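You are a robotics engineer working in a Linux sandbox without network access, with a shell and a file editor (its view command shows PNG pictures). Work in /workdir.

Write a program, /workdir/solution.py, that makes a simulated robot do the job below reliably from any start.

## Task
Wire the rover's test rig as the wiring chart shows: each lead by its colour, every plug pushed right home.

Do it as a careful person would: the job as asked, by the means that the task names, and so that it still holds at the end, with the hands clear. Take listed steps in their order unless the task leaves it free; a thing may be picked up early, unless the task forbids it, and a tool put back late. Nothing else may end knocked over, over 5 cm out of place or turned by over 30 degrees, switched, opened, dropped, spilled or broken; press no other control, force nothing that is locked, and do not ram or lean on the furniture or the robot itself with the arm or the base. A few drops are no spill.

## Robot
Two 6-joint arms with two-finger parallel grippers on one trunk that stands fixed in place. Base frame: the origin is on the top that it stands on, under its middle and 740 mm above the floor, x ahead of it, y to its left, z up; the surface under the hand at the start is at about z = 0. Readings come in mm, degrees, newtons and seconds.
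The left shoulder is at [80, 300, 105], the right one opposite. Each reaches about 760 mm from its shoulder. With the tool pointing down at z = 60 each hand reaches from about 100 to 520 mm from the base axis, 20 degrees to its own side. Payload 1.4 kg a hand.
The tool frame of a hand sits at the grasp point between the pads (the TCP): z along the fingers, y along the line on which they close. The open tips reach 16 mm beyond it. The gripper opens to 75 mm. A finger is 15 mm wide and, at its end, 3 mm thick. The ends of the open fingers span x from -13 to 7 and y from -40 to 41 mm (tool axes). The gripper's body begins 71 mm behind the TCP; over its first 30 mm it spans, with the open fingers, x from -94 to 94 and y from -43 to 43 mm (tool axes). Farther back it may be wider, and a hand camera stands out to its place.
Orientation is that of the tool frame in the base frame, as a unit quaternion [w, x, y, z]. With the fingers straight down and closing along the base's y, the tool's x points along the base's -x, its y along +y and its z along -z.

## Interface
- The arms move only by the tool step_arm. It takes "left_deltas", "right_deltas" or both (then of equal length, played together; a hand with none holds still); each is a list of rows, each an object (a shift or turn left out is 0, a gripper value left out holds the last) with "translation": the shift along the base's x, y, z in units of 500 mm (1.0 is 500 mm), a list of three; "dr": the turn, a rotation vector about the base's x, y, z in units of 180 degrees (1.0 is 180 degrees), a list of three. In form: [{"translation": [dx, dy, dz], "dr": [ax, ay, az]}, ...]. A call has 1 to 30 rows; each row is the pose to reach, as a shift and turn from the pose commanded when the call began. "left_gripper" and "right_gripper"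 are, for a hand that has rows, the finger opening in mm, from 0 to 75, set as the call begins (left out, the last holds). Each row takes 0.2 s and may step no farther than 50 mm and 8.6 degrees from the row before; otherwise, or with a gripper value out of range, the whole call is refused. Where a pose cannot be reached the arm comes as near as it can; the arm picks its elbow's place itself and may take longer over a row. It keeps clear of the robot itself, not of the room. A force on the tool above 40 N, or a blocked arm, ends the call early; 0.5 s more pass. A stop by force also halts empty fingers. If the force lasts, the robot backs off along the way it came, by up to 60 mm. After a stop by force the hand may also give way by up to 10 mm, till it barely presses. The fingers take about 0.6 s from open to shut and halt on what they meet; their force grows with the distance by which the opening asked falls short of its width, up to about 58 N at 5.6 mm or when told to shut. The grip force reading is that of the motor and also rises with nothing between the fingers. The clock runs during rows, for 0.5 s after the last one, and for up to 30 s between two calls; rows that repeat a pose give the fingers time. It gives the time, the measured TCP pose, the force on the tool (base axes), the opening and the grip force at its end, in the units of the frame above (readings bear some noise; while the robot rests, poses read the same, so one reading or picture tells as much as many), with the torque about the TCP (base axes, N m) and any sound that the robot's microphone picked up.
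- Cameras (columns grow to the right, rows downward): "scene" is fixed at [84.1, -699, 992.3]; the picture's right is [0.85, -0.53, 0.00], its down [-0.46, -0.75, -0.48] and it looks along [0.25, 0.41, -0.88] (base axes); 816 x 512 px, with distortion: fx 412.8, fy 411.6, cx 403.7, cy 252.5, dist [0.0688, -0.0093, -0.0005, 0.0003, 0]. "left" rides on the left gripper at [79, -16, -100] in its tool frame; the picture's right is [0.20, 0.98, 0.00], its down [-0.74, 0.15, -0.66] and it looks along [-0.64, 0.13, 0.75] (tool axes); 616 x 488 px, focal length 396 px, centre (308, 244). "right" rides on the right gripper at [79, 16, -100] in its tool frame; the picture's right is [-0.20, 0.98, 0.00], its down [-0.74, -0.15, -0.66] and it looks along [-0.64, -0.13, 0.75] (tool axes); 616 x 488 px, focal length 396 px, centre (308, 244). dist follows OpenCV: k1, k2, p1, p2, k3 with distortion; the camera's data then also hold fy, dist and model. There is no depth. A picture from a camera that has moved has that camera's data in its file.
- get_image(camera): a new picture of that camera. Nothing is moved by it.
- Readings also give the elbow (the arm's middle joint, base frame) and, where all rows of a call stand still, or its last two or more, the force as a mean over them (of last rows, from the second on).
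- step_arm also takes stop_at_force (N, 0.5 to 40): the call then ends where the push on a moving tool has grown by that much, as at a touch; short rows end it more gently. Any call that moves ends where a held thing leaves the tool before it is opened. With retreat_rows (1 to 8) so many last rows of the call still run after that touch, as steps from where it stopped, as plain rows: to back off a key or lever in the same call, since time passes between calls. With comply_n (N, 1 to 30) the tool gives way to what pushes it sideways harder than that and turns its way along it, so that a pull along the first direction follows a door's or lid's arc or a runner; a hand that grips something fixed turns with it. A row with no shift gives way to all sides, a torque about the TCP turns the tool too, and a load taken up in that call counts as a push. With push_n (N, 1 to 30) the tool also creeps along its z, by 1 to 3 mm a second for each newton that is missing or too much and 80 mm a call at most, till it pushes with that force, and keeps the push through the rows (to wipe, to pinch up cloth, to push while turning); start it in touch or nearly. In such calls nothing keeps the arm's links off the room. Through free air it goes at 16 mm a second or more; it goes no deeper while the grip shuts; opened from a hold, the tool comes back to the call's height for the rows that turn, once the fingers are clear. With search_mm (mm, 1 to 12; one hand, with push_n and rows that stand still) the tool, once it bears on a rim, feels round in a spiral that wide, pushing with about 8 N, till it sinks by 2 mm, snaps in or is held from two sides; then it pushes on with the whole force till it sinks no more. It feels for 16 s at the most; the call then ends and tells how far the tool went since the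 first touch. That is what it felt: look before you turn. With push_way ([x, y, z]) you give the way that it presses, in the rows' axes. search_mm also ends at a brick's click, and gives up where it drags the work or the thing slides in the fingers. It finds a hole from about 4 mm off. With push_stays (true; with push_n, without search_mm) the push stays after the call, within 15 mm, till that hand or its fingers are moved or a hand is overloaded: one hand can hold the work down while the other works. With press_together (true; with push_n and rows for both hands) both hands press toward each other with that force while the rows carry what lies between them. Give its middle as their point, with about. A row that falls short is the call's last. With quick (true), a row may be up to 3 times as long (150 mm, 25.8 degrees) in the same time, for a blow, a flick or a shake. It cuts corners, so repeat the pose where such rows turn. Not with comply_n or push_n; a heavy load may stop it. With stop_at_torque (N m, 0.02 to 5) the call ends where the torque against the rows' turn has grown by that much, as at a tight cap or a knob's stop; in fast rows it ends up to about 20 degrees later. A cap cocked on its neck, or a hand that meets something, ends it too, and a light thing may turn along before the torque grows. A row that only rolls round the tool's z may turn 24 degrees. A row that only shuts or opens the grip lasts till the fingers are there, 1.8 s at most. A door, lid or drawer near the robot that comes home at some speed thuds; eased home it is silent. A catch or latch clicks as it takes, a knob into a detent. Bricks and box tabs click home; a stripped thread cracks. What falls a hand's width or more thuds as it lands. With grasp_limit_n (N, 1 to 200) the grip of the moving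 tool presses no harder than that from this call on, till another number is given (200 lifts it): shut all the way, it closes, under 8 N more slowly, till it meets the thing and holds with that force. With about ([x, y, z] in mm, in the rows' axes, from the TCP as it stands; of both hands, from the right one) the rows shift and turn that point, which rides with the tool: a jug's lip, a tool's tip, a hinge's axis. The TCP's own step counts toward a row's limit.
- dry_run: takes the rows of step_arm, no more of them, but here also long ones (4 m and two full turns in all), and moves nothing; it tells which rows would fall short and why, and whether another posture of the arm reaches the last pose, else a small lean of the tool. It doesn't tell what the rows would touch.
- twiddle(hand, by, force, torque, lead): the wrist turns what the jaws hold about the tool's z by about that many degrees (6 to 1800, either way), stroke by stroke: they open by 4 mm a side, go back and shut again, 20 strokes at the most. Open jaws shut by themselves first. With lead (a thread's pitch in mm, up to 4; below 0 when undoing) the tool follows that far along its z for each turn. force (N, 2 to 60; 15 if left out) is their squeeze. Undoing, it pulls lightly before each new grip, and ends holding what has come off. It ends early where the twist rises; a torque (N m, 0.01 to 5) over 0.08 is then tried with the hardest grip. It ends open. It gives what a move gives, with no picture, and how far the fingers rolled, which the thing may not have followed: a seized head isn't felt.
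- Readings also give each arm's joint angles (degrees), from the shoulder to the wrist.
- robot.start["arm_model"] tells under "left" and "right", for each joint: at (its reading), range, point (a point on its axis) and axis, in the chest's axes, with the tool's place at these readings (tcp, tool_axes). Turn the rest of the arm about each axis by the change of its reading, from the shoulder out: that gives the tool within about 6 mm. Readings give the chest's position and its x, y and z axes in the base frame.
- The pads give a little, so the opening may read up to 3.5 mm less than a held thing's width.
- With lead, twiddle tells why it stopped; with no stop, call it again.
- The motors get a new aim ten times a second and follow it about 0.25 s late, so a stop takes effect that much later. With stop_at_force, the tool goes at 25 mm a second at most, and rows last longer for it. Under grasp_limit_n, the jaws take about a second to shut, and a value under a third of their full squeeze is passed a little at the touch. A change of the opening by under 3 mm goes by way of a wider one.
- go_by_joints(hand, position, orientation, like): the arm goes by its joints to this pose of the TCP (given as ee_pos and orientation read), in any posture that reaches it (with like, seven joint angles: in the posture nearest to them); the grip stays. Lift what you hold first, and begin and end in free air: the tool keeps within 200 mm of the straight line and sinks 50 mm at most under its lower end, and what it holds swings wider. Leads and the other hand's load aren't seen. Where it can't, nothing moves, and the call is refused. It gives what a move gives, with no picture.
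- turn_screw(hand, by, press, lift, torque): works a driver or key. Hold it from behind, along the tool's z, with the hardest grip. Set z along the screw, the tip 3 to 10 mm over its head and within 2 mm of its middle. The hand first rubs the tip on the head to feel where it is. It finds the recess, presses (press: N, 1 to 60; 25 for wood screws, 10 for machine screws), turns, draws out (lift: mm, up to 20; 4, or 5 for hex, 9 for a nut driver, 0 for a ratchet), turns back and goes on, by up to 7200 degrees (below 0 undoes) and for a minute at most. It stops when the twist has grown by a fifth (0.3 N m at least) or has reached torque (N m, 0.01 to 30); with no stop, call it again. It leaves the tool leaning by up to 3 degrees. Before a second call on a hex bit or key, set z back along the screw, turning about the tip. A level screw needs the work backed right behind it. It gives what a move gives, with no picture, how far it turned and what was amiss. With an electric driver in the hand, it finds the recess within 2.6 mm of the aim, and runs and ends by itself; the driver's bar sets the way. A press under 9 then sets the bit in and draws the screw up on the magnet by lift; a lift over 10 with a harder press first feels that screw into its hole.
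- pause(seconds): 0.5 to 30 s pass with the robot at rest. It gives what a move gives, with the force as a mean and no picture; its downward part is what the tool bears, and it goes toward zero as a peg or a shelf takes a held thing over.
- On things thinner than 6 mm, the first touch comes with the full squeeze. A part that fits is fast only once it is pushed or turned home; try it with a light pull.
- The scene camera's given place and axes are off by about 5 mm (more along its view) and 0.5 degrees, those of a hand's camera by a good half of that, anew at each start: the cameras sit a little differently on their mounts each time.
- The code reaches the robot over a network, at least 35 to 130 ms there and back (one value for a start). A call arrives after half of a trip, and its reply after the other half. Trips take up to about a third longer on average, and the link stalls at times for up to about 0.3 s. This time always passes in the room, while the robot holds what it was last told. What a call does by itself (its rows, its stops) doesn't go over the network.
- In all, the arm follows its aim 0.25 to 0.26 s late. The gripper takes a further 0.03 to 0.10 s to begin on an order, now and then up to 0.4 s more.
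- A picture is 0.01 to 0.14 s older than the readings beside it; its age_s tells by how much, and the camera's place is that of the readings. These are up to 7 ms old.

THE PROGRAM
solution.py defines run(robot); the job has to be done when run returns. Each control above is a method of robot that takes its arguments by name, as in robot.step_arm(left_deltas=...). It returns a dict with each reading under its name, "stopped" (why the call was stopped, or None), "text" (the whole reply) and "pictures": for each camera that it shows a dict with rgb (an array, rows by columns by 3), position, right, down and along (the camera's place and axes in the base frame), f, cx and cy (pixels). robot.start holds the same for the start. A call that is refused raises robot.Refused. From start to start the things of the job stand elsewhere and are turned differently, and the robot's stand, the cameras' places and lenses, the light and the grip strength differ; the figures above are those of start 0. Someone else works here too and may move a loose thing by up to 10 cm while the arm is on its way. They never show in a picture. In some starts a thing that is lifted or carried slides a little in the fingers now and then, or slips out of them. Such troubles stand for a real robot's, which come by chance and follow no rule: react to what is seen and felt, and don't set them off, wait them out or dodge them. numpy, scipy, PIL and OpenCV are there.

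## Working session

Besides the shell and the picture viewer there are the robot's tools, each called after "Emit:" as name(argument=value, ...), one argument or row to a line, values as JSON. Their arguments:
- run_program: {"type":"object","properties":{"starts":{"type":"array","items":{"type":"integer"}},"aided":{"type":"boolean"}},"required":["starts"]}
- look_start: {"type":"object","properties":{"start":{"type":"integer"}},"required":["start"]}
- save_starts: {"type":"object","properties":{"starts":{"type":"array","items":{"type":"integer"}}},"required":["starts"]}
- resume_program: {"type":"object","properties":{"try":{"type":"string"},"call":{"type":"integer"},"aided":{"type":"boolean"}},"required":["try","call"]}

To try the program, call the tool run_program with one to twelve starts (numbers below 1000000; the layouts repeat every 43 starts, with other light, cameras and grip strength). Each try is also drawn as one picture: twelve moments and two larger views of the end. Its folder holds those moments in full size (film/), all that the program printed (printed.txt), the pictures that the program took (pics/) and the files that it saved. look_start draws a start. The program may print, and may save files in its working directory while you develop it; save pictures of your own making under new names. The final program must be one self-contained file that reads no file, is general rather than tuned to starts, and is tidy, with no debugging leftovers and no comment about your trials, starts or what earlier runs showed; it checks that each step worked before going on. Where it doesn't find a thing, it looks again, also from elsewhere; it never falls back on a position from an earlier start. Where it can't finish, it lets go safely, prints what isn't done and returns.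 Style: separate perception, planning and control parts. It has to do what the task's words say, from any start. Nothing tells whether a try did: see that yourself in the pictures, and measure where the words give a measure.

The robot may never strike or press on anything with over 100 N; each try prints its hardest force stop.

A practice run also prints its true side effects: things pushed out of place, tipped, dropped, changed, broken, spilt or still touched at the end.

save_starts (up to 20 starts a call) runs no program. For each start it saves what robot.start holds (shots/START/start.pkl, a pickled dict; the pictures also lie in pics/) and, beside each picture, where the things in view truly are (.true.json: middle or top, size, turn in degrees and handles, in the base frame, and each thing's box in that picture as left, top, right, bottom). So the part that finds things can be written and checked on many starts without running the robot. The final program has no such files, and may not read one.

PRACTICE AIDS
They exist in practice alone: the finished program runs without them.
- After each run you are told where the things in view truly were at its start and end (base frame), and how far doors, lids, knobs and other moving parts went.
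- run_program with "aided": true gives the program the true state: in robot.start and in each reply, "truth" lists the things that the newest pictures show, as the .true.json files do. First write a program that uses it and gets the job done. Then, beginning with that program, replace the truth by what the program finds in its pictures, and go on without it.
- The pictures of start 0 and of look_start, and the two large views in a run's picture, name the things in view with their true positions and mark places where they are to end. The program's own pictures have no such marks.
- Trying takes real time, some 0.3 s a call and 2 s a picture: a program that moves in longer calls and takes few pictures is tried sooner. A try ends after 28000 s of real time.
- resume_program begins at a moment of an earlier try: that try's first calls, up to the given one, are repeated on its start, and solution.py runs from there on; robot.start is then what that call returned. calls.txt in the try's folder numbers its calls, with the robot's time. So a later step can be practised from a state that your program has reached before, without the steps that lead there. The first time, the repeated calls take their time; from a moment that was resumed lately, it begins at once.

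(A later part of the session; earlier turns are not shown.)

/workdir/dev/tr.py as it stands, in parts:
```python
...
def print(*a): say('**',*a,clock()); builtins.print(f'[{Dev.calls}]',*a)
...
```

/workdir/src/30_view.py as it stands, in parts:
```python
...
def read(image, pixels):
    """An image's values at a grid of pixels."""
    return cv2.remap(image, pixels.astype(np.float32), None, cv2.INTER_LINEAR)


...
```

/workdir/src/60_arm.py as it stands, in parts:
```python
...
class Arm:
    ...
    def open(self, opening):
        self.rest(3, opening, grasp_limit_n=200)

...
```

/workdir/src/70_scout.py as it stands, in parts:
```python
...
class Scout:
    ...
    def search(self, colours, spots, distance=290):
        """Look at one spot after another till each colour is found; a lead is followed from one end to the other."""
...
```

View /workdir/v/m.png

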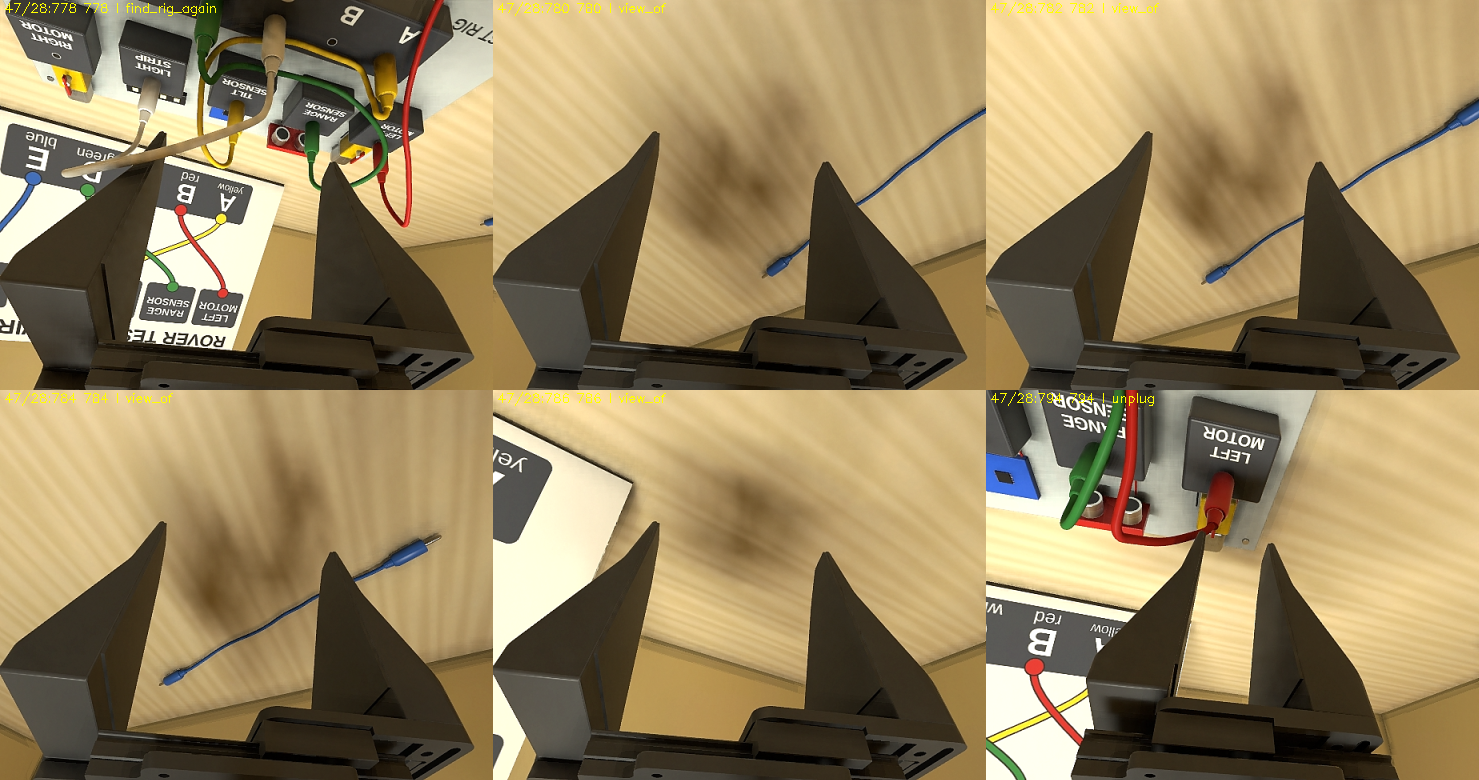

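```bash
cd /workdir && python3 - <<'E'
import re,glob,collections
C=collections.defaultdict(list)
for f in sorted(glob.glob('runs/04[3-7]_*/log.txt')):
    L=open(f).read().split('\n')
    for i,l in enumerate(L):
        if '> unplug' in l:
            j=i+1
            while j<len(L) and '< unplug' not in L[j] and 'SETBACK in unplug' not in L[j]: j+=1
            seg=L[i:j+1]; k=l.split()[-1]
            F=[x.split()[3] for x in seg if 'press' in x]
            ok='< unplug' in seg[-1]; pop=any('pop' in x for x in seg)
            C[k].append(('ok' if ok else 'X')+('P' if pop else '-')+(F[-1] if F else ''))
            if ok and not pop: print(f[5:16],l,[ (x.split()[3],x.split()[7]) for x in seg if 'press' in x])
for k in sorted(C): print(k,collections.Counter(C[k]))
E
grep -n "" runs/047_start28/log.txt | sed -n '/> unplug left red 5/,/lay_out/p' | cut -c1-170; grep -A12 "> unplug" runs/047_start33/log.txt | head -14 | cut -c1-170; tail -1 /tmp/gd.log
```

```text
043_start15 [884] > unplug left red 5 [('3', '-16.4'), ('7', '-16.7'), ('11', '-21.7'), ('15', '-27.6'), ('19', '-33.7')]
044_start15 [1357] > unplug left green 3 [('3', '-27.0'), ('7', '-27.4'), ('11', '-28.8')]
044_start16 [1570] > unplug right blue 4 [('3', '-18.3'), ('7', '-23.6'), ('11', '-39.5')]
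044_start16 [1720] > unplug right blue 4 [('3', '-20.5'), ('7', '-27.9'), ('11', '-42.6')]
044_start3/ [874] > unplug right red 1 [('3', '-15.4'), ('7', '-26.8'), ('11', '-40.2')]
044_start37 [1048] > unplug right red 5 [('3', '-19.2'), ('7', '-19.5'), ('11', '-22.3'), ('15', '-30.0')]
047_start15 [707] > unplug left red 5 [('3', '-15.8'), ('7', '-17.1'), ('11', '-21.7'), ('15', '-30.0')]
047_start28 [792] > unplug left red 5 [('3', '-36.3')]
0 Counter({'X-': 5, 'okP15': 5, 'okP11': 2})
1 Counter({'okP11': 6, 'okP7': 6, 'okP15': 3, 'ok-11': 1})
2 Counter({'okP11': 9, 'okP7': 4, 'X-': 1})
3 Counter({'X-': 3, 'okP15': 2, 'okP11': 1, 'ok-11': 1})
4 Counter({'okP11': 4, 'okP15': 3, 'X-': 2, 'ok-11': 2, 'okP7': 2})
5 Counter({'okP15': 3, 'X-': 3, 'ok-15': 2, 'ok-19': 1, 'okP19': 1, 'ok-3': 1})
6 Counter({'okP11': 5, 'okP15': 2, 'okP7': 1})
7 Counter({'okP7': 5, 'okP11': 5, 'X-': 1})
8 Counter({'okP11': 3, 'X-': 2, 'okP15': 1})
9 Counter({'okP15': 2})
187:[792] > unplug left red 5
188:[809]       press 1.0 3 step 15.3 depth -36.3 w 2.6 F [-2.1, 2.6, 0.2] turn [ 1.3 -1.4  0.2]
189:[810]   < unplug red[ 1.  0. 10.] rig[ 180. -239.] y0 d-78 s1.00 1s
190:[810] > lay_out left L(B end [140. -94.] land [227. -78.]) 255
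[368] > unplug right green 3
[383]    ! stopped stopped in row 1 (right hand): the force on the tool passed its limit at 40 N (the readings are from after the stop); the commanded pose is now the mea
[384]   SETBACK in unplug the right arm was stopped: stopped in row 1 (right hand): the force on the tool passed its limit at 40 N (the readings are from after the stop);
[384]   SETBACK in lay_out_anew the right arm was stopped: stopped in row 1 (right hand): the force on the tool passed its limit at 40 N (the readings are from after the 
[384]   SETBACK in rearrange the right arm was stopped: stopped in row 1 (right hand): the force on the tool passed its limit at 40 N (the readings are from after the sto
[384] ** Trying again: the right arm was stopped: stopped in row 1 (right hand): the force on the tool passed its limit at 40 N (the readings are from after the stop); th
[389] rig [ 268.3 -197.6    0. ] -87
[395] search [green[ 226. -393.    4.] rig[193. -51.] y-59 d9 s0.88]
[395] > pick right green[ 226. -393.    4.] rig[193. -51.] y-59 d9 s0.88 G(right t22 away)
[408]   < pick [green[ 226. -395.    6.] rig[195. -50.] y-61 d-1 s0.73 G(right t28 away)] 1s
[408]   swivel S([-18.  -28.   18.5] y3 a-61 t35)
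[432]    sits True slant 5.8 s 11.8 x 9.4 y 0.8 sc 0.67
[434]     approach slant 5.4 s 11.1 x 9.8 y 0.9 sc 0.72 turn 15
--
/workdir/runs/047_start28 148
```

```bash
cd /workdir && python3 - <<'E'
import re,glob,collections
for col,names in (('red',('B','LEFT MOTOR')),('blue',('E','RIGHT MOTOR')),('white',('C','LIGHT STRIP')),('green',('D','RANGE SENSOR')),('yellow',('A','TILT SENSOR'))):
    out=[]
    for f in sorted(glob.glob('runs/04[67]_*/log.txt')):
        for l in open(f):
            m=re.search(r'> lay_out (\w)\w+ L\((.*?) end \[\s*(\S+?)\.?\s+(\S+?)\.?\]',l)
            if m and m[2] in names: out.append(f"{f[7]}/{f[14:-8]}{m[1]}:{m[2][0] if len(m[2])==1 else 'dev'}({m[3]},{m[4]})")
    print(col,' '.join(out))
E
grep -h -B6 "held thing left" runs/047_*/log.txt | grep -E "swivel S|pick \[" | cut -c1-130; tail -1 /tmp/gd.log
```

```text
red 6/1l:dev(-331,67) 6/13r:dev(-313,-4) 6/15l:dev(-332,81) 6/15l:dev(-318,155) 6/16r:dev(-280,-52) 6/19r:dev(-322,18) 6/21r:B(-214,91) 6/21r:B(-214,91) 6/21r:dev(-146,282) 6/22r:dev(-320,14) 6/22r:B(-235,12) 6/22r:dev(-275,-58) 6/28l:dev(-318,7) 6/29l:dev(-323,22) 6/37r:dev(-312,-6) 6/6l:dev(-316,4) 7/1l:dev(-319,10) 7/13r:dev(-313,-4) 7/15l:dev(-332,82) 7/15l:dev(-318,155) 7/15l:dev(-312,-6) 7/16r:B(-236,-14) 7/16r:B(-236,-14) 7/16r:B(-235,23) 7/16r:B(-219,-81) 7/19r:B(116,-130) 7/19r:B(135,-104) 7/19r:B(135,-104) 7/22r:dev(-315,1) 7/28l:dev(-316,3) 7/28l:B(140,-94) 7/33r:dev(-307,-15) 7/40r:dev(-324,25) 7/6l:dev(-314,-1) 7/8l:dev(-322,20) 7/9r:dev(-269,-63)
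blue 6/1l:E(213,142) 6/1l:dev(299,192) 6/13r:E(272,7) 6/15l:E(270,25) 6/16r:E(268,38) 6/19r:E(250,91) 6/21r:E(272,6) 6/22r:E(272,9) 6/29l:E(272,14) 6/29l:E(272,14) 6/37r:E(272,6) 6/6l:E(272,-2) 6/6l:E(260,69) 7/1l:E(272,-9) 7/13r:E(272,7) 7/15l:E(272,10) 7/16r:E(268,39) 7/22r:E(272,1) 7/28l:E(272,6) 7/33r:E(271,21) 7/40r:E(272,11) 7/6l:E(268,40) 7/8l:E(271,-20) 7/8l:E(271,-17) 7/9r:E(264,56)
white 6/1l:dev(266,84) 6/13r:C(-181,-86) 6/15l:C(168,-108) 6/15l:C(168,-108) 6/16r:C(-167,-109) 6/19r:C(-176,-95) 6/21r:dev(256,19) 6/22r:C(-174,-99) 6/28l:C(186,-73) 6/28l:C(186,-74) 6/29l:C(180,-88) 6/37r:C(191,-60) 6/6l:C(173,-101) 6/9r:C(-177,-93) 6/9r:C(-178,-92) 7/1l:C(-172,-102) 7/13r:C(-181,-85) 7/15l:C(184,-79) 7/16r:C(-183,-80) 7/16r:C(-183,-81) 7/22r:C(-167,-109) 7/28l:C(188,-69) 7/33r:C(-175,-97) 7/40r:C(-180,-88) 7/6l:C(175,-96) 7/6l:C(175,-96) 7/8l:C(180,-86) 7/9r:C(-158,-122)
green 6/1l:D(234,27) 6/13r:D(231,44) 6/15l:D(234,25) 6/16r:D(232,38) 6/16r:D(232,37) 6/19r:D(-123,-122) 6/21r:D(231,43) 6/22r:D(235,23) 6/28l:D(236,-1) 6/29l:D(236,13) 6/37r:D(236,10) 6/6l:D(236,-1) 6/9r:D(228,57) 7/1l:D(234,28) 7/13r:D(236,7) 7/13r:D(234,-28) 7/15l:D(234,25) 7/16r:D(232,38) 7/16r:D(232,38) 7/19r:D(214,91) 7/22r:D(236,1) 7/28l:D(236,-0) 7/33r:D(235,21) 7/40r:D(236,10) 7/6l:D(236,4) 7/8l:D(235,16) 7/9r:D(228,56) 7/9r:D(228,56)
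yellow 6/1l:A(-272,-3) 6/13r:A(-271,17) 6/15l:A(-242,106) 6/16r:A(-271,23) 6/19r:A(-272,6) 6/21r:A(-250,90) 6/22r:A(-271,22) 6/22r:A(-272,-1) 6/28l:A(-271,24) 6/29l:A(-272,9) 6/37r:A(-266,50) 6/6l:A(-264,56) 6/6l:A(-271,20) 6/9r:A(-270,-30) 7/1l:A(-272,-4) 7/13r:A(-271,16) 7/15l:A(-241,107) 7/16r:A(-271,23) 7/19r:A(-272,5) 7/19r:A(-256,78) 7/22r:A(-271,22) 7/28l:A(-271,23) 7/33r:A(-272,2) 7/40r:A(-271,-23) 7/6l:A(-271,19) 7/8l:A(-255,81) 7/9r:A(-272,4)
[244]   < pick [green[ 459. -628.    9.] rig[459.  38.] y-25 d-1 s0.72 G(right t28 away)] 1s
[247]   swivel S([150. -41.   0.] y16 a-63 t35)
[1095]   < pick [blue[285. -17.   8.] rig[261. -27.] y-61 d-1 s0.89 G(left t28 away)] 1s
[1095]   swivel S([150. -41.   0.] y5 a-63 t35)
[426]   < pick [white[399.   4.   6.] rig[-223.   87.] y-49 d-0 s0.91 G(right t28 away)] 2s
[429]   swivel S([-72.  -28.   18.5] y-12 a-61 t35)
[634]   < pick [red[ 480. -493.    9.] rig[246. 270.] y11 d-1 s0.81 G(right t28 away)] 1s
[637]   swivel S([-135.  -41.    0.] y-12 a-63 t35)
[675]   < pick [red[379.  82.   7.] rig[-295.   50.] y8 d-1 s0.80 G(right t28 away)] 1s
[678]   swivel S([-135.  -41.    0.] y-12 a-63 t35)
[845]   < pick [red[238.  43.   8.] rig[-228.  -80.] y55 d5 s0.76 G(right t22 away)] 1s
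[845]   swivel S([-120.  -41.    0.] y-12 a-63 t35)
[750]   < pick [red[340. 557.  10.] rig[-338.    2.] y74 d19 s0.75 G(left t22 away)] 1s
[750]   swivel S([-150.  -41.    0.] y-12 a-49 t35)
[167]   < pick [yellow[250.  52.   9.] rig[-277.  -12.] y65 d4 s0.95 G(right t28 away)] 1s
[167]   swivel S([-135.  -41.    0.] y5 a-58 t35)
[441]   < pick [white[544. 458.  10.] rig[-260.  316.] y-18 d-1 s0.74 G(left t28 away)] 2s
[444]   swivel S([ 72.  -28.   18.5] y7 a-61 t35)
/workdir/runs/047_start22 681
```

```bash
cd /workdir; ps aux | grep -E "gd.py" | grep -v grep; tail -3 /tmp/gd.log; ls -la /tmp/gd.pkl; wc -l src/*.py; cat src/80_job.py
```

```text
/workdir/runs/046_start22 1334
/workdir/runs/046_start21 1345
/workdir/runs/046_start19 1386
-rw-r--r-- 1 agent agent 129073603 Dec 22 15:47 /tmp/gd.pkl
   130 src/10_geometry.py
    74 src/20_kinematics.py
   109 src/30_view.py
   189 src/32_rig.py
   156 src/34_plugs.py
   140 src/35_held.py
    57 src/36_chart.py
   149 src/50_room.py
   323 src/52_planner.py
   199 src/60_arm.py
   236 src/70_scout.py
   234 src/72_hands.py
   225 src/74_insert.py
   281 src/80_job.py
  2502 total
# ======================================================================================
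# The job
# ======================================================================================

class Job:
    """Wires one lead after another. After a setback it frees the hands, looks again and goes on."""

    STEPS_PER_LEAD, CHECKS = 16, 10
    SWING = 110                                  # a plug is turned so far to swing its lead away
    SWEEPS = (90, 60, -90, 120, -150, -30)       # the ways in which a hub's socket is swept, on the rig

    def __init__(self, robot):
        self.link = Link(robot)
        calibration = Calibration()
        self.arms = {side: Arm(self.link, side, calibration) for side in SIDES}
        self.room = Room(calibration)
        self.planner = Planner(self.room)
        self.scout = Scout(self.arms, self.room, self.planner)
        self.handler = Handler(self.scout)
        self.wiring, self.layouts, self.in_hand = None, {}, None
        self.hints = {colour: [] for colour in COLOURS}
        self.steps = dict.fromkeys(COLOURS, 0)
        self.misses = dict.fromkeys(COLOURS, 0)
        self.sweeps = [0] * len(SOCKETS)
        self.pushed_again, self.pops_explained = set(), 0

    @property
    def worker(self):
        return self.scout.worker

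    def unfinished(self):
        """The leads that are not wired yet, in the order of work: one that is begun, then from the middle out."""
        def rank(colour):
            return (self.steps[colour] // 8, self.room.anchor(colour) is None,
                    abs(SOCKETS[max(self.wiring[colour]), 0]))
        return sorted((colour for colour, sockets in self.wiring.items()
                       if any(self.room.seated.get(socket) != colour for socket in sockets)), key=rank)

    def run(self):
        self.survey()
        for _ in range(self.CHECKS):
            self.wire()
            if self.check():
                break
        else:
            raise GiveUp("not every plug was seen to be right home")
        if self.unfinished():
            raise GiveUp("there were too many setbacks")

    def survey(self):
        self.scout.measure_cameras()
        self.scout.find_rig()
        self.scout.calibrate()
        self.wiring = self.scout.read_chart()
        self.scout.calibrate_helper()
        self.scout.search(COLOURS, self.scout.table_spots())

    def wire(self):
        while self.unfinished() and self.steps[self.unfinished()[0]] < self.STEPS_PER_LEAD:
            colour = self.unfinished()[0]
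            self.steps[colour] += 1
            try:
                if self.room.anchor(colour) is None:
                    self.first_end(colour)
                else:
                    self.second_end(colour)
            except Setback as setback:
                self.recover(colour, setback)

    def check(self):
        """Look at the seated plugs and see to the doubtful ones; tell whether there were none.

        Each lead's first plug is pushed again, since the lead has tugged at it, and after a stray pop all are.
        """
        stray_pop, self.pops_explained = self.link.count("pop") > self.pops_explained, self.link.count("pop")
        sound = True
        for socket, gap in self.scout.seated_gaps().items():
            colour = self.room.seated[socket]
            doubtful = gap is None or gap > LOOSE_GAP or socket == self.room.anchor(colour)
            try:
                if stray_pop or (doubtful and socket not in self.pushed_again):
                    sound = False
                    self.push_again(colour, socket)
                elif gap is not None and self.unblock(colour, socket, gap):
                    return False
            except Setback as setback:
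                self.recover(colour, setback)
                return False
        return sound

    def first_end(self, colour):
        """Seat one end of a loose lead, or bring the lead within the worker's reach."""
        self.scout.search([colour], self.hints[colour] + self.scout.table_spots())
        ends = self.room.plugs[colour]
        if not ends:
            self.room.troubles[colour] = []
            raise Setback(f"the {colour} lead was not found")
        choices = [(grasp, end) for end in ends for grasp in [self.work_grasp(end)] if grasp]
        if not choices:
            return self.relay(colour, ends)
        grasp, end = min(choices, key=lambda choice: choice[0].cost + 2 * self.room.trouble(choice[1])
                         + max(0, 30 - self.room.crowding(colour, choice[1].middle)) / 10)
        layout = self.plan_layout(colour, self.wiring[colour])
        slant = self.take(end, grasp)
        self.handler.lay_out(self.worker, layout, HANG_HEIGHT)
        self.seat(self.swivel(colour, layout.socket, slant))

    def second_end(self, colour):
        """Seat the free end of a lead; if it cannot be taken as it lies, lay it or the whole lead down anew."""
        anchor, layout = self.room.anchor(colour), self.layout_of(colour)
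        self.scout.search([colour], self.scout.tether_spots(anchor, layout.free_end.middle), 240)
        ends = self.room.plugs[colour]
        can_swivel = self.planner.swivel(self.worker.side, PICK_SLANTS[0], layout, True) is not None
        if not ends or not can_swivel or self.misses[colour] >= 4:
            return self.lay_out_anew(colour, anchor)
        grasp = self.work_grasp(ends[0])
        if grasp is None:
            return self.rearrange(ends[0], anchor)
        socket = next(socket for socket in self.wiring[colour] if socket != anchor)
        self.seat(self.swivel(colour, socket, self.take(ends[0], grasp)))
        if anchor not in self.pushed_again:
            self.push_again(colour, anchor)

    def push_again(self, colour, socket):
        self.handler.push_again(self.worker, colour, socket)
        self.pushed_again.add(socket)

    def work_grasp(self, plug):
        return self.planner.grasp(self.worker.side, plug, True) if self.room.trouble(plug) < 2 else None

    def relay(self, colour, ends):
        plan = self.planner.relay(self.worker.side, ends)
        if plan is None:
            for end in ends:
                self.room.note_trouble(end)
            raise Setback(f"neither arm reaches the {colour} lead")
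        end, grasp, laid, dragged = plan
        self.handler.lay_down(self.arms[grasp.side], *self.pick(end, grasp), laid)
        self.room.plugs[colour] = [laid] + ([dragged] if dragged else [other for other in ends if other is not end])

    def rearrange(self, end, anchor):
        plan = self.planner.rearrangement(self.worker.side, end, anchor)
        if plan is None:
            return self.lay_out_anew(end.colour, anchor)
        grasp, layout = plan
        self.misses[end.colour] += 2
        self.handler.lay_down(self.arms[grasp.side], *self.pick(end, grasp), layout.free_end)
        self.layouts[end.colour], self.room.plugs[end.colour] = layout, []

    def lay_out_anew(self, colour, anchor):
        self.misses[colour], self.room.troubles[colour] = 0, self.room.troubles[colour][-2:]
        self.room.note_trouble(self.layouts[colour].free_end)
        layout = self.plan_layout(colour, self.wiring[colour])
        held = self.unplug(colour, anchor)
        self.handler.lay_out(self.worker, layout, UPRIGHT_HANG_HEIGHT)
        self.seat(Insertion(self.handler, self.worker, colour, layout.socket, held))

    def plan_layout(self, colour, sockets):
        layout = self.planner.layout(self.worker.side, colour, sockets)
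        if layout is None:
            raise Setback(f"there is no room to lay the {colour} lead out")
        self.layouts[colour] = layout
        return layout

    def layout_of(self, colour):
        """A lead's layout; a new one if the lead has come to hang from another place."""
        anchor, layout = self.room.anchor(colour), self.layouts[colour]
        if anchor is None:
            return layout
        span = norm((layout.free_end.middle - self.room.rig.at(SOCKETS[anchor]))[:2])
        return layout if anchor == layout.socket and abs(span - TETHER) < 25 else self.plan_layout(colour, [anchor])

    def pick(self, plug, grasp):
        try:
            return self.handler.pick(self.arms[grasp.side], plug, grasp)
        except Setback:
            self.room.note_trouble(plug)
            raise

    def take(self, plug, grasp):
        """Pick a plug up for work; give its slant in the hand."""
        plug, grasp = self.pick(plug, grasp)
        self.in_hand, self.room.plugs[plug.colour] = plug.colour, []
        return grasp.slant(plug)

    def unplug(self, colour, socket):
        self.pops_explained += 1
        held = self.handler.unplug(self.worker, colour, socket)
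        self.in_hand, self.room.plugs[colour] = colour, []
        return held

    def swivel(self, colour, socket, slant):
        """Swivel the held plug till it sits well in the fingers; give the insertion that is to follow."""
        for _ in range(3):
            self.handler.swivel(self.worker, slant, self.layouts[colour])
            insertion = Insertion(self.handler, self.worker, colour, socket)
            insertion.look()
            slant = slant_of(insertion.held) if insertion.held.score > 0.55 else -45
            if insertion.plug_sits_well() or slant > WORK_SLANTS[0] or (slant > -45 and grip_spot(insertion.held) < 8):
                break
        return insertion

    def seat(self, insertion):
        """Push the held plug home and let go of it."""
        colour, socket = insertion.colour, insertion.socket
        insertion.run()
        self.room.seated[socket], self.in_hand, self.misses[colour] = colour, None, 0
        self.pushed_again -= set(self.wiring[colour])
        gap = self.handler.leave_home(self.worker, colour, socket)
        if self.sweeps[socket] < 2:
            self.unblock(colour, socket, gap)

    def unblock(self, colour, socket, gap):
        """Look closely at a plug that keeps a gap, and put it in anew if it rests on a lead; tell whether it did."""
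        if gap < BLOCKED_GAP - 0.3:
            return False
        close_gap, lead = self.scout.look_under(socket)
        if (gap + (gap if close_gap is None else close_gap)) / 2 < BLOCKED_GAP:
            return False
        if lead is not None and self.sweeps[socket] < 3:
            self.swing_away(lead, socket)
        self.reseat(colour, socket)
        return True

    def swing_away(self, lead, socket):
        """Turn a lead's plug in the same row, so that the lead strains away from a socket, to between the rows."""
        own = self.wiring[lead][socket not in HUB]
        if own in self.room.seated:
            way = np.sign(SOCKETS[socket, 0] - SOCKETS[own, 0]) * (1 if socket in HUB else -1)
            self.handler.turn(self.worker, lead, own, way * self.SWING)

    def reseat(self, colour, socket):
        """Put a plug in anew, after sweeping its socket clear, each time another way."""
        way = self.SWEEPS[self.sweeps[socket] % len(self.SWEEPS)] * (1 if socket in HUB else -1)
        self.sweeps[socket] += 1
        insertion = Insertion(self.handler, self.worker, colour, socket, self.unplug(colour, socket))
        insertion.sweep(way)
        self.seat(insertion)

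    def recover(self, colour, setback):
        print(f"Trying again: {setback}.")
        self.misses[colour] += 1
        if isinstance(setback, Snag):
            self.in_hand = None
        self.free_hands()
        lowest = min((arm.pose.p for arm in self.arms.values()), key=lambda place: place[2])
        self.hints[colour] = [vec(lowest[0], lowest[1], BODY_RADIUS)]
        if colour in self.layouts:
            self.hints[colour].append(self.layouts[colour].free_end.middle)
        self.room.plugs[colour] = []
        self.scout.find_rig_again()

    def free_hands(self):
        """Put down what a hand still holds, and raise the open hands."""
        colour, self.in_hand = self.in_hand, None
        for arm in self.arms.values():
            with suppress(Setback):
                if colour is not None and arm is self.worker and arm.holds_plug:
                    arm.grip_firmly()
                    self.handler.lift(arm, 100)
                    self.handler.put_down(arm, self.layout_of(colour))
            with suppress(Setback):
                if arm.opening < SOCKET_OPENING + 3 or arm.pose.p[2] < 60:
                    self.handler.let_go(arm)

    def finish(self):
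        self.free_hands()
        for arm in self.arms.values():
            with suppress(Setback):
                self.scout.park(arm)


def run(robot):
    job = Job(robot)
    try:
        job.run()
        print("Every lead is wired as the chart shows.")
    except (GiveUp, Setback) as reason:
        left = COLOURS if job.wiring is None else job.unfinished()
        print(f"Not done, since {reason}. Still to be wired: {', '.join(left) or 'none'}.")
    job.finish()
```

```bash
cd /workdir; cat src/72_hands.py src/74_insert.py
```

```text
# ======================================================================================
# Control: handling plugs
# ======================================================================================

LOOSE_GAP, BLOCKED_GAP = 0.9, 1.7     # under a plug that needs another push, and under one that rests on a lead


class Handler:
    """Picks plugs up, lays them down, swivels them in the grip, and pushes or pulls those in a socket."""

    def __init__(self, scout):
        self.scout, self.room, self.planner = scout, scout.room, scout.planner

    def inspect(self, arm, plug, pin_away):
        """Look closely at a plug; give it as it really lies, and the picture."""
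        facing = plug.yaw + (0 if pin_away else 180)
        facing += 65 if wrap(heading(plug.middle - FOOT[arm.side]) - facing) > 0 else -65
        pose = self.planner.viewpoint(arm.side, arm.mount, plug.middle, 185, facing)
        if pose is None:
            raise Setback(f"there is no view of the {plug.colour} plug")
        self.scout.travel(arm, pose, GRIP_OPENING)
        view = self.scout.look(arm)
        near = [new for new in self.scout.sight_plugs(view, plug.colour) if norm(new.middle - plug.middle) < 60]
        if not near:
            self.room.plugs[plug.colour] = [known for known in self.room.plugs[plug.colour] if known is not plug]
            raise Setback(f"the {plug.colour} plug is not where it was seen")
        return near[0], view

    def pick(self, arm, plug, grasp):
        """Take a plug in a firm grip; give it as it lay, and the grasp as it was made."""
        plug, first = self.inspect(arm, plug, grasp.pin_away)
        grasp = self.planner.regrasp(grasp, plug)
        if grasp is None:
            raise Setback(f"the {plug.colour} plug lies out of reach")
        self.scout.travel(arm, grasp.pose(plug).shifted(UP * 32))
        closer = fit_plug([first, self.scout.look(arm)], plug, self.room.anchor(plug.colour) is not None)
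        if closer.score > 0.25 and norm(closer.middle - plug.middle) < 20:
            plug = closer
        if grasp.for_work and grasp.slant(plug) < PICK_SLANTS[0] + 3:
            grasp = self.planner.regrasp(grasp, plug) or grasp
        pose = grasp.pose(plug)
        arm.line(pose.shifted(UP * 16), GRIP_POINT, 12)
        arm.settle(pose.shifted(UP * 16), GRIP_POINT)
        rise = resting_height(plug.dip) - BODY_RADIUS
        self.touch_down(arm, pose.shifted(-UP * rise))
        if rise > 4:
            arm.line(arm.pose.shifted(UP * (rise - 1.5)), GRIP_POINT, 6)
        arm.grip_firmly()
        if not arm.holds_plug:
            raise Setback(f"the fingers did not close on the {plug.colour} plug alone")
        return plug, grasp

    @staticmethod
    def touch_down(arm, pose):
        """Lower the hand toward a pose, and past it, till the table stops it."""
        arm.line(pose.shifted(UP * 7), GRIP_POINT, 5)
        height = arm.pose.at(GRIP_POINT)[2]
        for depth in np.arange(-4, 14, 3):
            arm.follow([arm.joints_for(pose.shifted(-UP * depth))])
            before, height = height, arm.pose.at(GRIP_POINT)[2]
            if before - height < 1.2 and height - (pose.at(GRIP_POINT)[2] - depth) > 2:
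                return

    def tow(self, arm, colour, pose):
        arm.follow(self.planner.route(arm.side, arm.joints, arm.joints_for(pose), colour))
        self.check_grip(arm, colour)

    @staticmethod
    def check_grip(arm, colour):
        if not arm.holds_plug:
            raise Setback(f"the {colour} plug slipped out of the fingers")

    def lift(self, arm, height):
        arm.follow([self.planner.raised(arm.side, arm.joints, height)])

    def release(self, arm):
        """Open the fingers and draw them back."""
        pose = arm.pose
        arm.open(GRIP_OPENING if self.room.is_open(pose.p) else SOCKET_OPENING)
        arm.line(pose.shifted(UP * 12 - pose.R[:, 2] * 15), step=12)

    def let_go(self, arm):
        self.release(arm)
        self.lift(arm, arm.pose.p[2] + 45)

    def lay_down(self, arm, plug, grasp, laid):
        """Lay a plug that was just picked up somewhere else, towing its lead."""
        place = laid.middle * vec(1, 1, 0) + UP * resting_height(plug.dip)
        goal = grasp.pose(Plug(laid.colour, place, plug_axis(laid.yaw, plug.dip)))
        self.tow(arm, laid.colour, goal.shifted(UP * 20))
        arm.line(goal.shifted(UP * 2), GRIP_POINT, 6)
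        self.let_go(arm)

    def lay_out(self, arm, layout, height):
        """Hoist the held lead and let its other end down where it is to lie; the next tow lays it down."""
        end = layout.free_end
        over = self.planner.hanging(arm.side, layout.landing, height)
        if over is None:
            raise Setback(f"there is no room to lay the {end.colour} lead out")
        start = self.planner.raised(arm.side, arm.joints, 170)
        arm.follow([start, self.planner.hoisted(start)])
        arm.follow([self.planner.hoisted(over), over])
        arm.rest(6)
        self.check_grip(arm, end.colour)

    def put_down(self, arm, layout):
        """Leave the held plug on the table, where the layout has the free end."""
        end = layout.free_end
        grasp = self.planner.grasp(arm.side, end, True)
        if grasp is not None:
            self.tow(arm, end.colour, grasp.pose(end).shifted(UP * 26))
        self.let_go(arm)

    def grip_standing(self, arm, colour, socket, axes=None):
        """Close the fingers on the plug in a socket; give it as they hold it."""
        held = Plug(colour, GRIP_POINT, rot_y(STANDING_SLANT) @ UP, 1)
        if axes is None:
            with self.room.without(socket):
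                axes = self.planner.upright(arm.side, arm.mount, held, socket)
        if axes is None:
            raise Setback(f"socket {SOCKET_NAMES[socket]} is out of reach")

        def grip_pose(rise):
            return Pose.placing(held.point(0), self.room.rig.at(SOCKETS[socket]) + UP * rise, axes)

        self.scout.travel(arm, grip_pose(32), GRIP_OPENING)
        view = arm.look()
        if not self.scout.register(view):
            raise Setback(f"socket {SOCKET_NAMES[socket]} could not be made out")
        gap = np.clip(standing_gap([gap_evidence(view, colour, self.room.rig.at(SOCKETS[socket]))]) or 0, 0, 3)
        for rise in (30, 14, gap):
            arm.line(grip_pose(rise), GRIP_POINT, 6)
            arm.settle(grip_pose(rise), GRIP_POINT, 1.5)
        arm.grip_gently()
        if arm.opening < 9:
            del self.room.seated[socket]
            raise Setback(f"the {colour} plug has left socket {SOCKET_NAMES[socket]}")
        return held

    @staticmethod
    def push_home(arm, held):
        """Push a plug down its socket till it goes no further, or plainly is not in it."""
        with suppress(Setback):
            for force, step in arm.press(held.tip, -UP, uprighted(arm.pose.R, held)):
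                depth = TOP - arm.pose.at(held.tip)[2]
                if (force > 10 and depth < 4.5) or (force > 14 and depth > PIN_LENGTH - 2 and step < 0.8):
                    break
        arm.relax()

    @staticmethod
    def pull_out(arm, held):
        """Draw a plug up out of its socket; tell whether it came."""
        start = arm.pose
        for _ in arm.press(GRIP_POINT, UP, start.R):
            if arm.pose.at(held.tip)[2] > TOP - 2:
                arm.line(start.shifted(UP * max(TOP + 12 - start.at(held.tip)[2], 5)), GRIP_POINT, 6)
                return True
        arm.relax()
        return False

    def leave(self, arm, socket):
        """Let go of a plug in its socket; give the gap that is seen under it."""
        self.release(arm)
        gap = self.scout.gap_seen(arm, socket) or 0
        self.lift(arm, arm.pose.p[2] + 45)
        return gap

    def push_again(self, arm, colour, socket):
        """Push a seated plug once more; give the gap that is then seen under it."""
        self.push_home(arm, self.grip_standing(arm, colour, socket))
        return self.leave(arm, socket)

    def turn(self, arm, colour, socket, angle):
        """Turn a seated plug in its socket by as much of an angle as there is room for, and push it again."""
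        stroke = self.planner.stroke(arm.side, socket, angle)
        if stroke is None:
            return
        axes, angle = stroke
        held = self.grip_standing(arm, colour, socket, axes)
        start, hole = arm.pose, self.room.rig.at(SOCKETS[socket])
        spindle = start.local(hole)
        for part in np.linspace(0, angle, 2 + int(abs(angle) / 35))[1:]:
            arm.line(Pose.placing(spindle, hole, rot_z(part) @ start.R), spindle, load=arm.loading(spindle, -2 * UP))
        self.push_home(arm, held)
        self.leave(arm, socket)

    def leave_home(self, arm, colour, socket):
        """Leave a plug in its socket, pushing it again if it stands proud; give the gap that remains."""
        gap = self.leave(arm, socket)
        return self.push_again(arm, colour, socket) if gap > LOOSE_GAP else gap

    def unplug(self, arm, colour, socket):
        """Pull a seated plug out; give it as the fingers hold it."""
        held = self.grip_standing(arm, colour, socket)
        if not self.pull_out(arm, held):
            raise Setback(f"the {colour} plug would not come out")
        del self.room.seated[socket]
        return held

    def swivel(self, arm, slant, layout):
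        """Turn the held plug toward the camera: its pin bears on the rig while the hand circles round it."""
        colour = layout.free_end.colour
        plan = self.planner.swivel(arm.side, slant, layout, layout.socket in self.room.seated)
        if plan is None:
            raise Setback(f"there is no room to swivel the {colour} plug")
        self.tow(arm, colour, plan.poses()[0].shifted(UP * 28 - level(plan.yaw) * 12))
        before = self.room.rig
        self.scout.look(arm)
        moved = self.room.rig @ before.inverse()
        poses, ahead = [moved @ pose for pose in plan.poses()], moved.R @ level(plan.yaw)
        arm.line(poses[0].shifted(-ahead * 9), PIVOT, 8)
        arm.settle(poses[0].shifted(-ahead * 9), PIVOT, 1.5)
        arm.grip_lightly()
        with suppress(Setback):
            self._circle(arm, poses, ahead)
        arm.grip_firmly()
        self.check_grip(arm, colour)
        arm.line(arm.pose.shifted(-ahead * 6))
        self.lift(arm, 85)
        self.check_grip(arm, colour)

    @staticmethod
    def _circle(arm, poses, ahead):
        """Go through the poses of a swivel, pushing ahead just hard enough to keep up with them."""
        push = 0.8
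        for pose in poses:
            for _ in range(5):
                arm.follow([arm.joints_for(pose)], load=arm.loading(PIVOT, ahead * push))
                behind = (pose.at(PIVOT) - arm.pose.at(PIVOT)) @ ahead
                push = np.clip(push + np.clip(0.15 * behind, -0.5, 0.5), 0.3, 3.5)
                if behind < 3:
                    break


class Insertion:
    """Puts the held plug into a socket.

    The joints stop a little at random, but the readings tell where. So the tip is set over the hole by
    repeated run-ups of two joints and let down by the shoulder alone. It first lands beside the hole, which
    tells how far the plug is from the camera. Each miss is measured in a picture.
    """

    TURRET, SHOULDER, WRIST = 0, 1, 3
    HOVERS, LANDINGS = 4, 6

    def __init__(self, handler, arm, colour, socket, held=None):
        self.handler, self.scout, self.planner = handler, handler.scout, handler.planner
        self.arm, self.colour, self.socket = arm, colour, socket
        self.pivot, self.doubt = held.middle if held else vec(6, 0, 10.5), 3
        self.views, self.held = [], held
        self.lags, self.rest = [arm.LAG], None

    @property
    def hole(self):
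        return self.scout.room.rig.at(SOCKETS[self.socket])

    @property
    def ball(self):
        """The middle of the pin's round tip, in the tool frame."""
        return self.held.point(TIP_BALL)

    @property
    def lean(self):
        return norm(turn_of(uprighted(self.arm.pose.R, self.held) @ self.arm.pose.R.T))

    def look(self):
        """Fit the held plug to a new picture, and to the last ones unless it has slid; tell if the rig was seen."""
        view = self.arm.look()
        registered = self.scout.register(view)
        alone = self._fit([view])
        pooled = self._fit(self.views + [view]) if self.views else alone
        if edge_match(view, pooled) > 0.9 * edge_match(view, alone) or alone.score < 0.5:
            self.held = pooled
        else:
            self.held, self.views = alone, []
        self.views = self.views[-2:] + [view]
        return registered

    def _fit(self, views):
        """The held plug in some pictures. If it is poorly made out, it is likelier to sit as it did before."""
        free = fit_held(views, self.colour, self.pivot, self.doubt)
        if free.score > 0.65 or self.held is None or self.held.score < 0.45:
            return free
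        as_before = fit_held(views, self.colour, self.held.middle, self.doubt, [slant_of(self.held)], 3)
        as_before.score += 0.1
        return max(free, as_before, key=lambda held: held.score)

    def plug_sits_well(self):
        """Whether the plug was made out, at a slant and a depth in the fingers that will do."""
        return (self.held.score > 0.4 and WORK_SLANTS[0] < slant_of(self.held) < WORK_SLANTS[1]
                and 5 < grip_spot(self.held) < 26)

    def run(self):
        for _ in range(self.HOVERS):
            self._hover(self._approach())
            if self._find_hole() and self._push():
                return
            if not self.handler.pull_out(self.arm, self.held):
                return
            self.doubt = 2
        raise Setback(f"the {self.colour} plug would not go into socket {SOCKET_NAMES[self.socket]}")

    def sweep(self, yaw):
        """Draw the pin's tip over the rig past the socket, to shove aside a lead that lies there."""
        axes, arm, tip = self._approach(), self.arm, self.held.tip
        way, aside = (self.scout.room.rig.R @ level(yaw + turn) for turn in (0, 90))
        over = Pose.placing(tip, self.hole - way * 9 + aside * 5 + UP * 9, axes)
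        arm.line(over, tip, 8)
        arm.settle(over, tip, 1.5)
        self.rest = (arm.command + arm.joints) / 2
        if not self._lower(tip, self._read(tip)[2] - 14):
            arm.line(arm.pose.shifted(way * 32), tip, 3, load=arm.loading(tip, -UP * 2.5))
        arm.line(arm.pose.shifted(UP * 20), tip, 6)

    def _upright(self):
        if not self.plug_sits_well():
            raise Setback(f"the {self.colour} plug sits badly in the fingers")
        axes = self.planner.upright(self.arm.side, self.arm.mount, self.held, self.socket)
        if axes is None:
            raise Setback(f"socket {SOCKET_NAMES[self.socket]} is out of reach")
        return axes

    def _approach(self):
        """Bring the plug over the rig, on the camera's side of the socket; give the axes that hold it upright."""
        height, chased = 22, False
        for _ in range(4):
            hole, axes = self.hole, self._upright()
            back = unit(axes[:, 0] * vec(1, 1, 0)) * (14 + height / 2)
            self.handler.tow(self.arm, self.colour, Pose.placing(self.held.tip, hole + UP * height + back, axes))
            registered = self.look()
            if registered and norm(self.hole - hole) < 10:
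                return uprighted(axes, self.held)
            if registered and chased:
                raise Snag(f"the {self.colour} lead pulls the rig along")
            height, chased = 22 if registered else 75, registered
        raise Setback(f"socket {SOCKET_NAMES[self.socket]} could not be made out")

    def _hover(self, axes):
        """Hold the plug so that the shoulder alone will set it down upright beside the hole.

        It comes in low and level, so that it shoves other leads aside and does not get them under it.
        """
        arm, tip = self.arm, self.held.tip
        q = arm.joints_for(Pose.placing(tip, self.hole + axes[:, 1] * 6, axes))
        q[self.SHOULDER] += 8 / jacobian(arm.side, q, tip)[2, self.SHOULDER]
        hover = arm.calibration.tool(arm.side, q)
        arm.line(hover.shifted(unit(axes[:, 0] * vec(1, 1, 0)) * 21), tip, 8)
        arm.line(hover, tip, 8)
        arm.settle(hover, tip, 2)
        self.rest = (arm.command + arm.joints) / 2

    def _find_hole(self):
        """Set the tip down till it sinks into the hole; give up if the plug comes to lean, or rests on a lead."""
        tip, pose = self.ball, self.arm.pose
        goal = self._read(tip) + self.hole + pose.R[:, 1] * 6 + UP * PIN_RADIUS - pose.at(tip)
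        for landing in range(self.LANDINGS):
            aimed = self._aim(tip, goal, 0.3 if landing else 1.5)
            if self._lower(tip, goal[2] - (2.5 if landing else 9)):
                return landing > 0
            miss = self._measure_miss()
            if miss is None:
                return False
            if miss[2] > 1.3 and norm(miss[:2]) < 3:
                return True
            if self.lean > 5.5:
                return False
            goal = self._landing(aimed, tip, self._read(tip)[2]) + miss
            self._rise(tip, goal[2] + 3.5)
        return False

    def _push(self):
        """Push the plug in; tell whether it is deep enough to stand by itself."""
        snaps = self.arm.link.count("snap")
        self.handler.push_home(self.arm, self.held)
        if self.arm.link.count("snap") > snaps:
            return True
        self.look()
        front = self.views[-1].tool.at(self.held.point(0)) - self.hole
        return self.held.score > 0.4 and front[2] < 6.5 and norm(front[:2]) < 2.5

    def _read(self, point):
        """Where the readings put a point of the tool."""
        return forward(self.arm.side, self.arm.joints).at(point)

    def _landing(self, q, tip, height):
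        """Where, by the readings, the shoulder alone brings the tip down to a height."""
        spot, way = forward(self.arm.side, q).at(tip), jacobian(self.arm.side, q, tip)[:, self.SHOULDER]
        return spot + way * (height - spot[2]) / way[2]

    def _still(self):
        """A command that leaves the joints where they are, and does not follow those that a lead pulls on."""
        steering = np.isin(range(6), (self.TURRET, self.SHOULDER, self.WRIST))
        return np.where(steering, (self.arm.command + self.arm.joints) / 2, self.rest)

    def _aim(self, tip, goal, within):
        """Run up with the turret and the wrist till the tip would land on the goal; give the joints' readings."""
        arm, steering = self.arm, [self.TURRET, self.SHOULDER, self.WRIST]
        for run_up in range(12):
            q = arm.joints
            slope = jacobian(arm.side, q, tip)[:, steering]
            turns = np.zeros(6)
            turns[steering] = np.linalg.solve(slope, goal - self._landing(q, tip, goal[2]))
            off = np.zeros(6)
            off[steering] = np.abs(turns[steering]) * np.linalg.norm(slope[:2], axis=0)
            moving = (off > within * (1 + run_up / 10)) | (run_up == 0)
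            moving &= np.isin(range(6), (self.TURRET, self.WRIST))
            if not moving.any():
                break
            lag, still = np.nanmean(self.lags[-12:] + [arm.LAG], axis=0), self._still()
            back = np.minimum(turns, 0) - 0.5
            arm.play([np.where(moving, q + step, still)
                      for step in (back - lag, back - lag, back + lag, *[turns + lag] * 3)])
            self.lags.append(np.where(moving, arm.command - arm.joints, np.nan))
        return arm.joints

    def _lower(self, tip, floor):
        """Let the tip down till it bears on something; tell whether it got below the floor instead."""
        arm, shoulder, command = self.arm, np.eye(6)[self.SHOULDER], self._still()
        command[self.SHOULDER] = arm.joints[self.SHOULDER] + arm.LAG[self.SHOULDER]
        free_lag = arm.LAG[self.SHOULDER] + 0.3
        while True:
            height = self._read(tip)[2]
            command = command + 0.45 * shoulder
            arm.play([command - 0.22 * shoulder, command])
            lag = (command - arm.joints)[self.SHOULDER]
            if self._read(tip)[2] < floor:
                return True
            if height - self._read(tip)[2] > 1.6:
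                free_lag = lag
            elif lag > min(free_lag + 0.8, 2.6):
                return False

    def _measure_miss(self):
        """The way from the resting tip to the hole's mouth; None if it is not made out or not down on the rig."""
        if not self.look() or self.held.score < 0.4:
            return None
        view, mouth = self.views[-1], self.hole + UP * PIN_RADIUS
        if view.tool.at(self.ball)[2] > mouth[2] + 8:
            return None
        on_top = view.on_level(view.project(self.ball, view.mount), mouth[2])
        if norm(mouth - on_top) < 3.5:
            return mouth - view.tool.at(self.ball)
        self.pivot, self.doubt = self.held.middle + view.tool.local(on_top) - self.ball, 0.4
        self.held = fit_held(self.views, self.colour, self.pivot, self.doubt, [slant_of(self.held)], 3)
        return mouth - on_top

    def _rise(self, tip, height):
        """Take the load off the tip and lift it by the shoulder."""
        arm, command = self.arm, self._still()
        rate = jacobian(arm.side, arm.joints, tip)[2, self.SHOULDER]
        command[self.SHOULDER] = arm.joints[self.SHOULDER] - arm.LAG[self.SHOULDER]
        for _ in range(5):
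            short = height - self._read(tip)[2]
            if short < 1:
                return
            command[self.SHOULDER] += short / rate
            arm.play([command.copy()] * 2)
```

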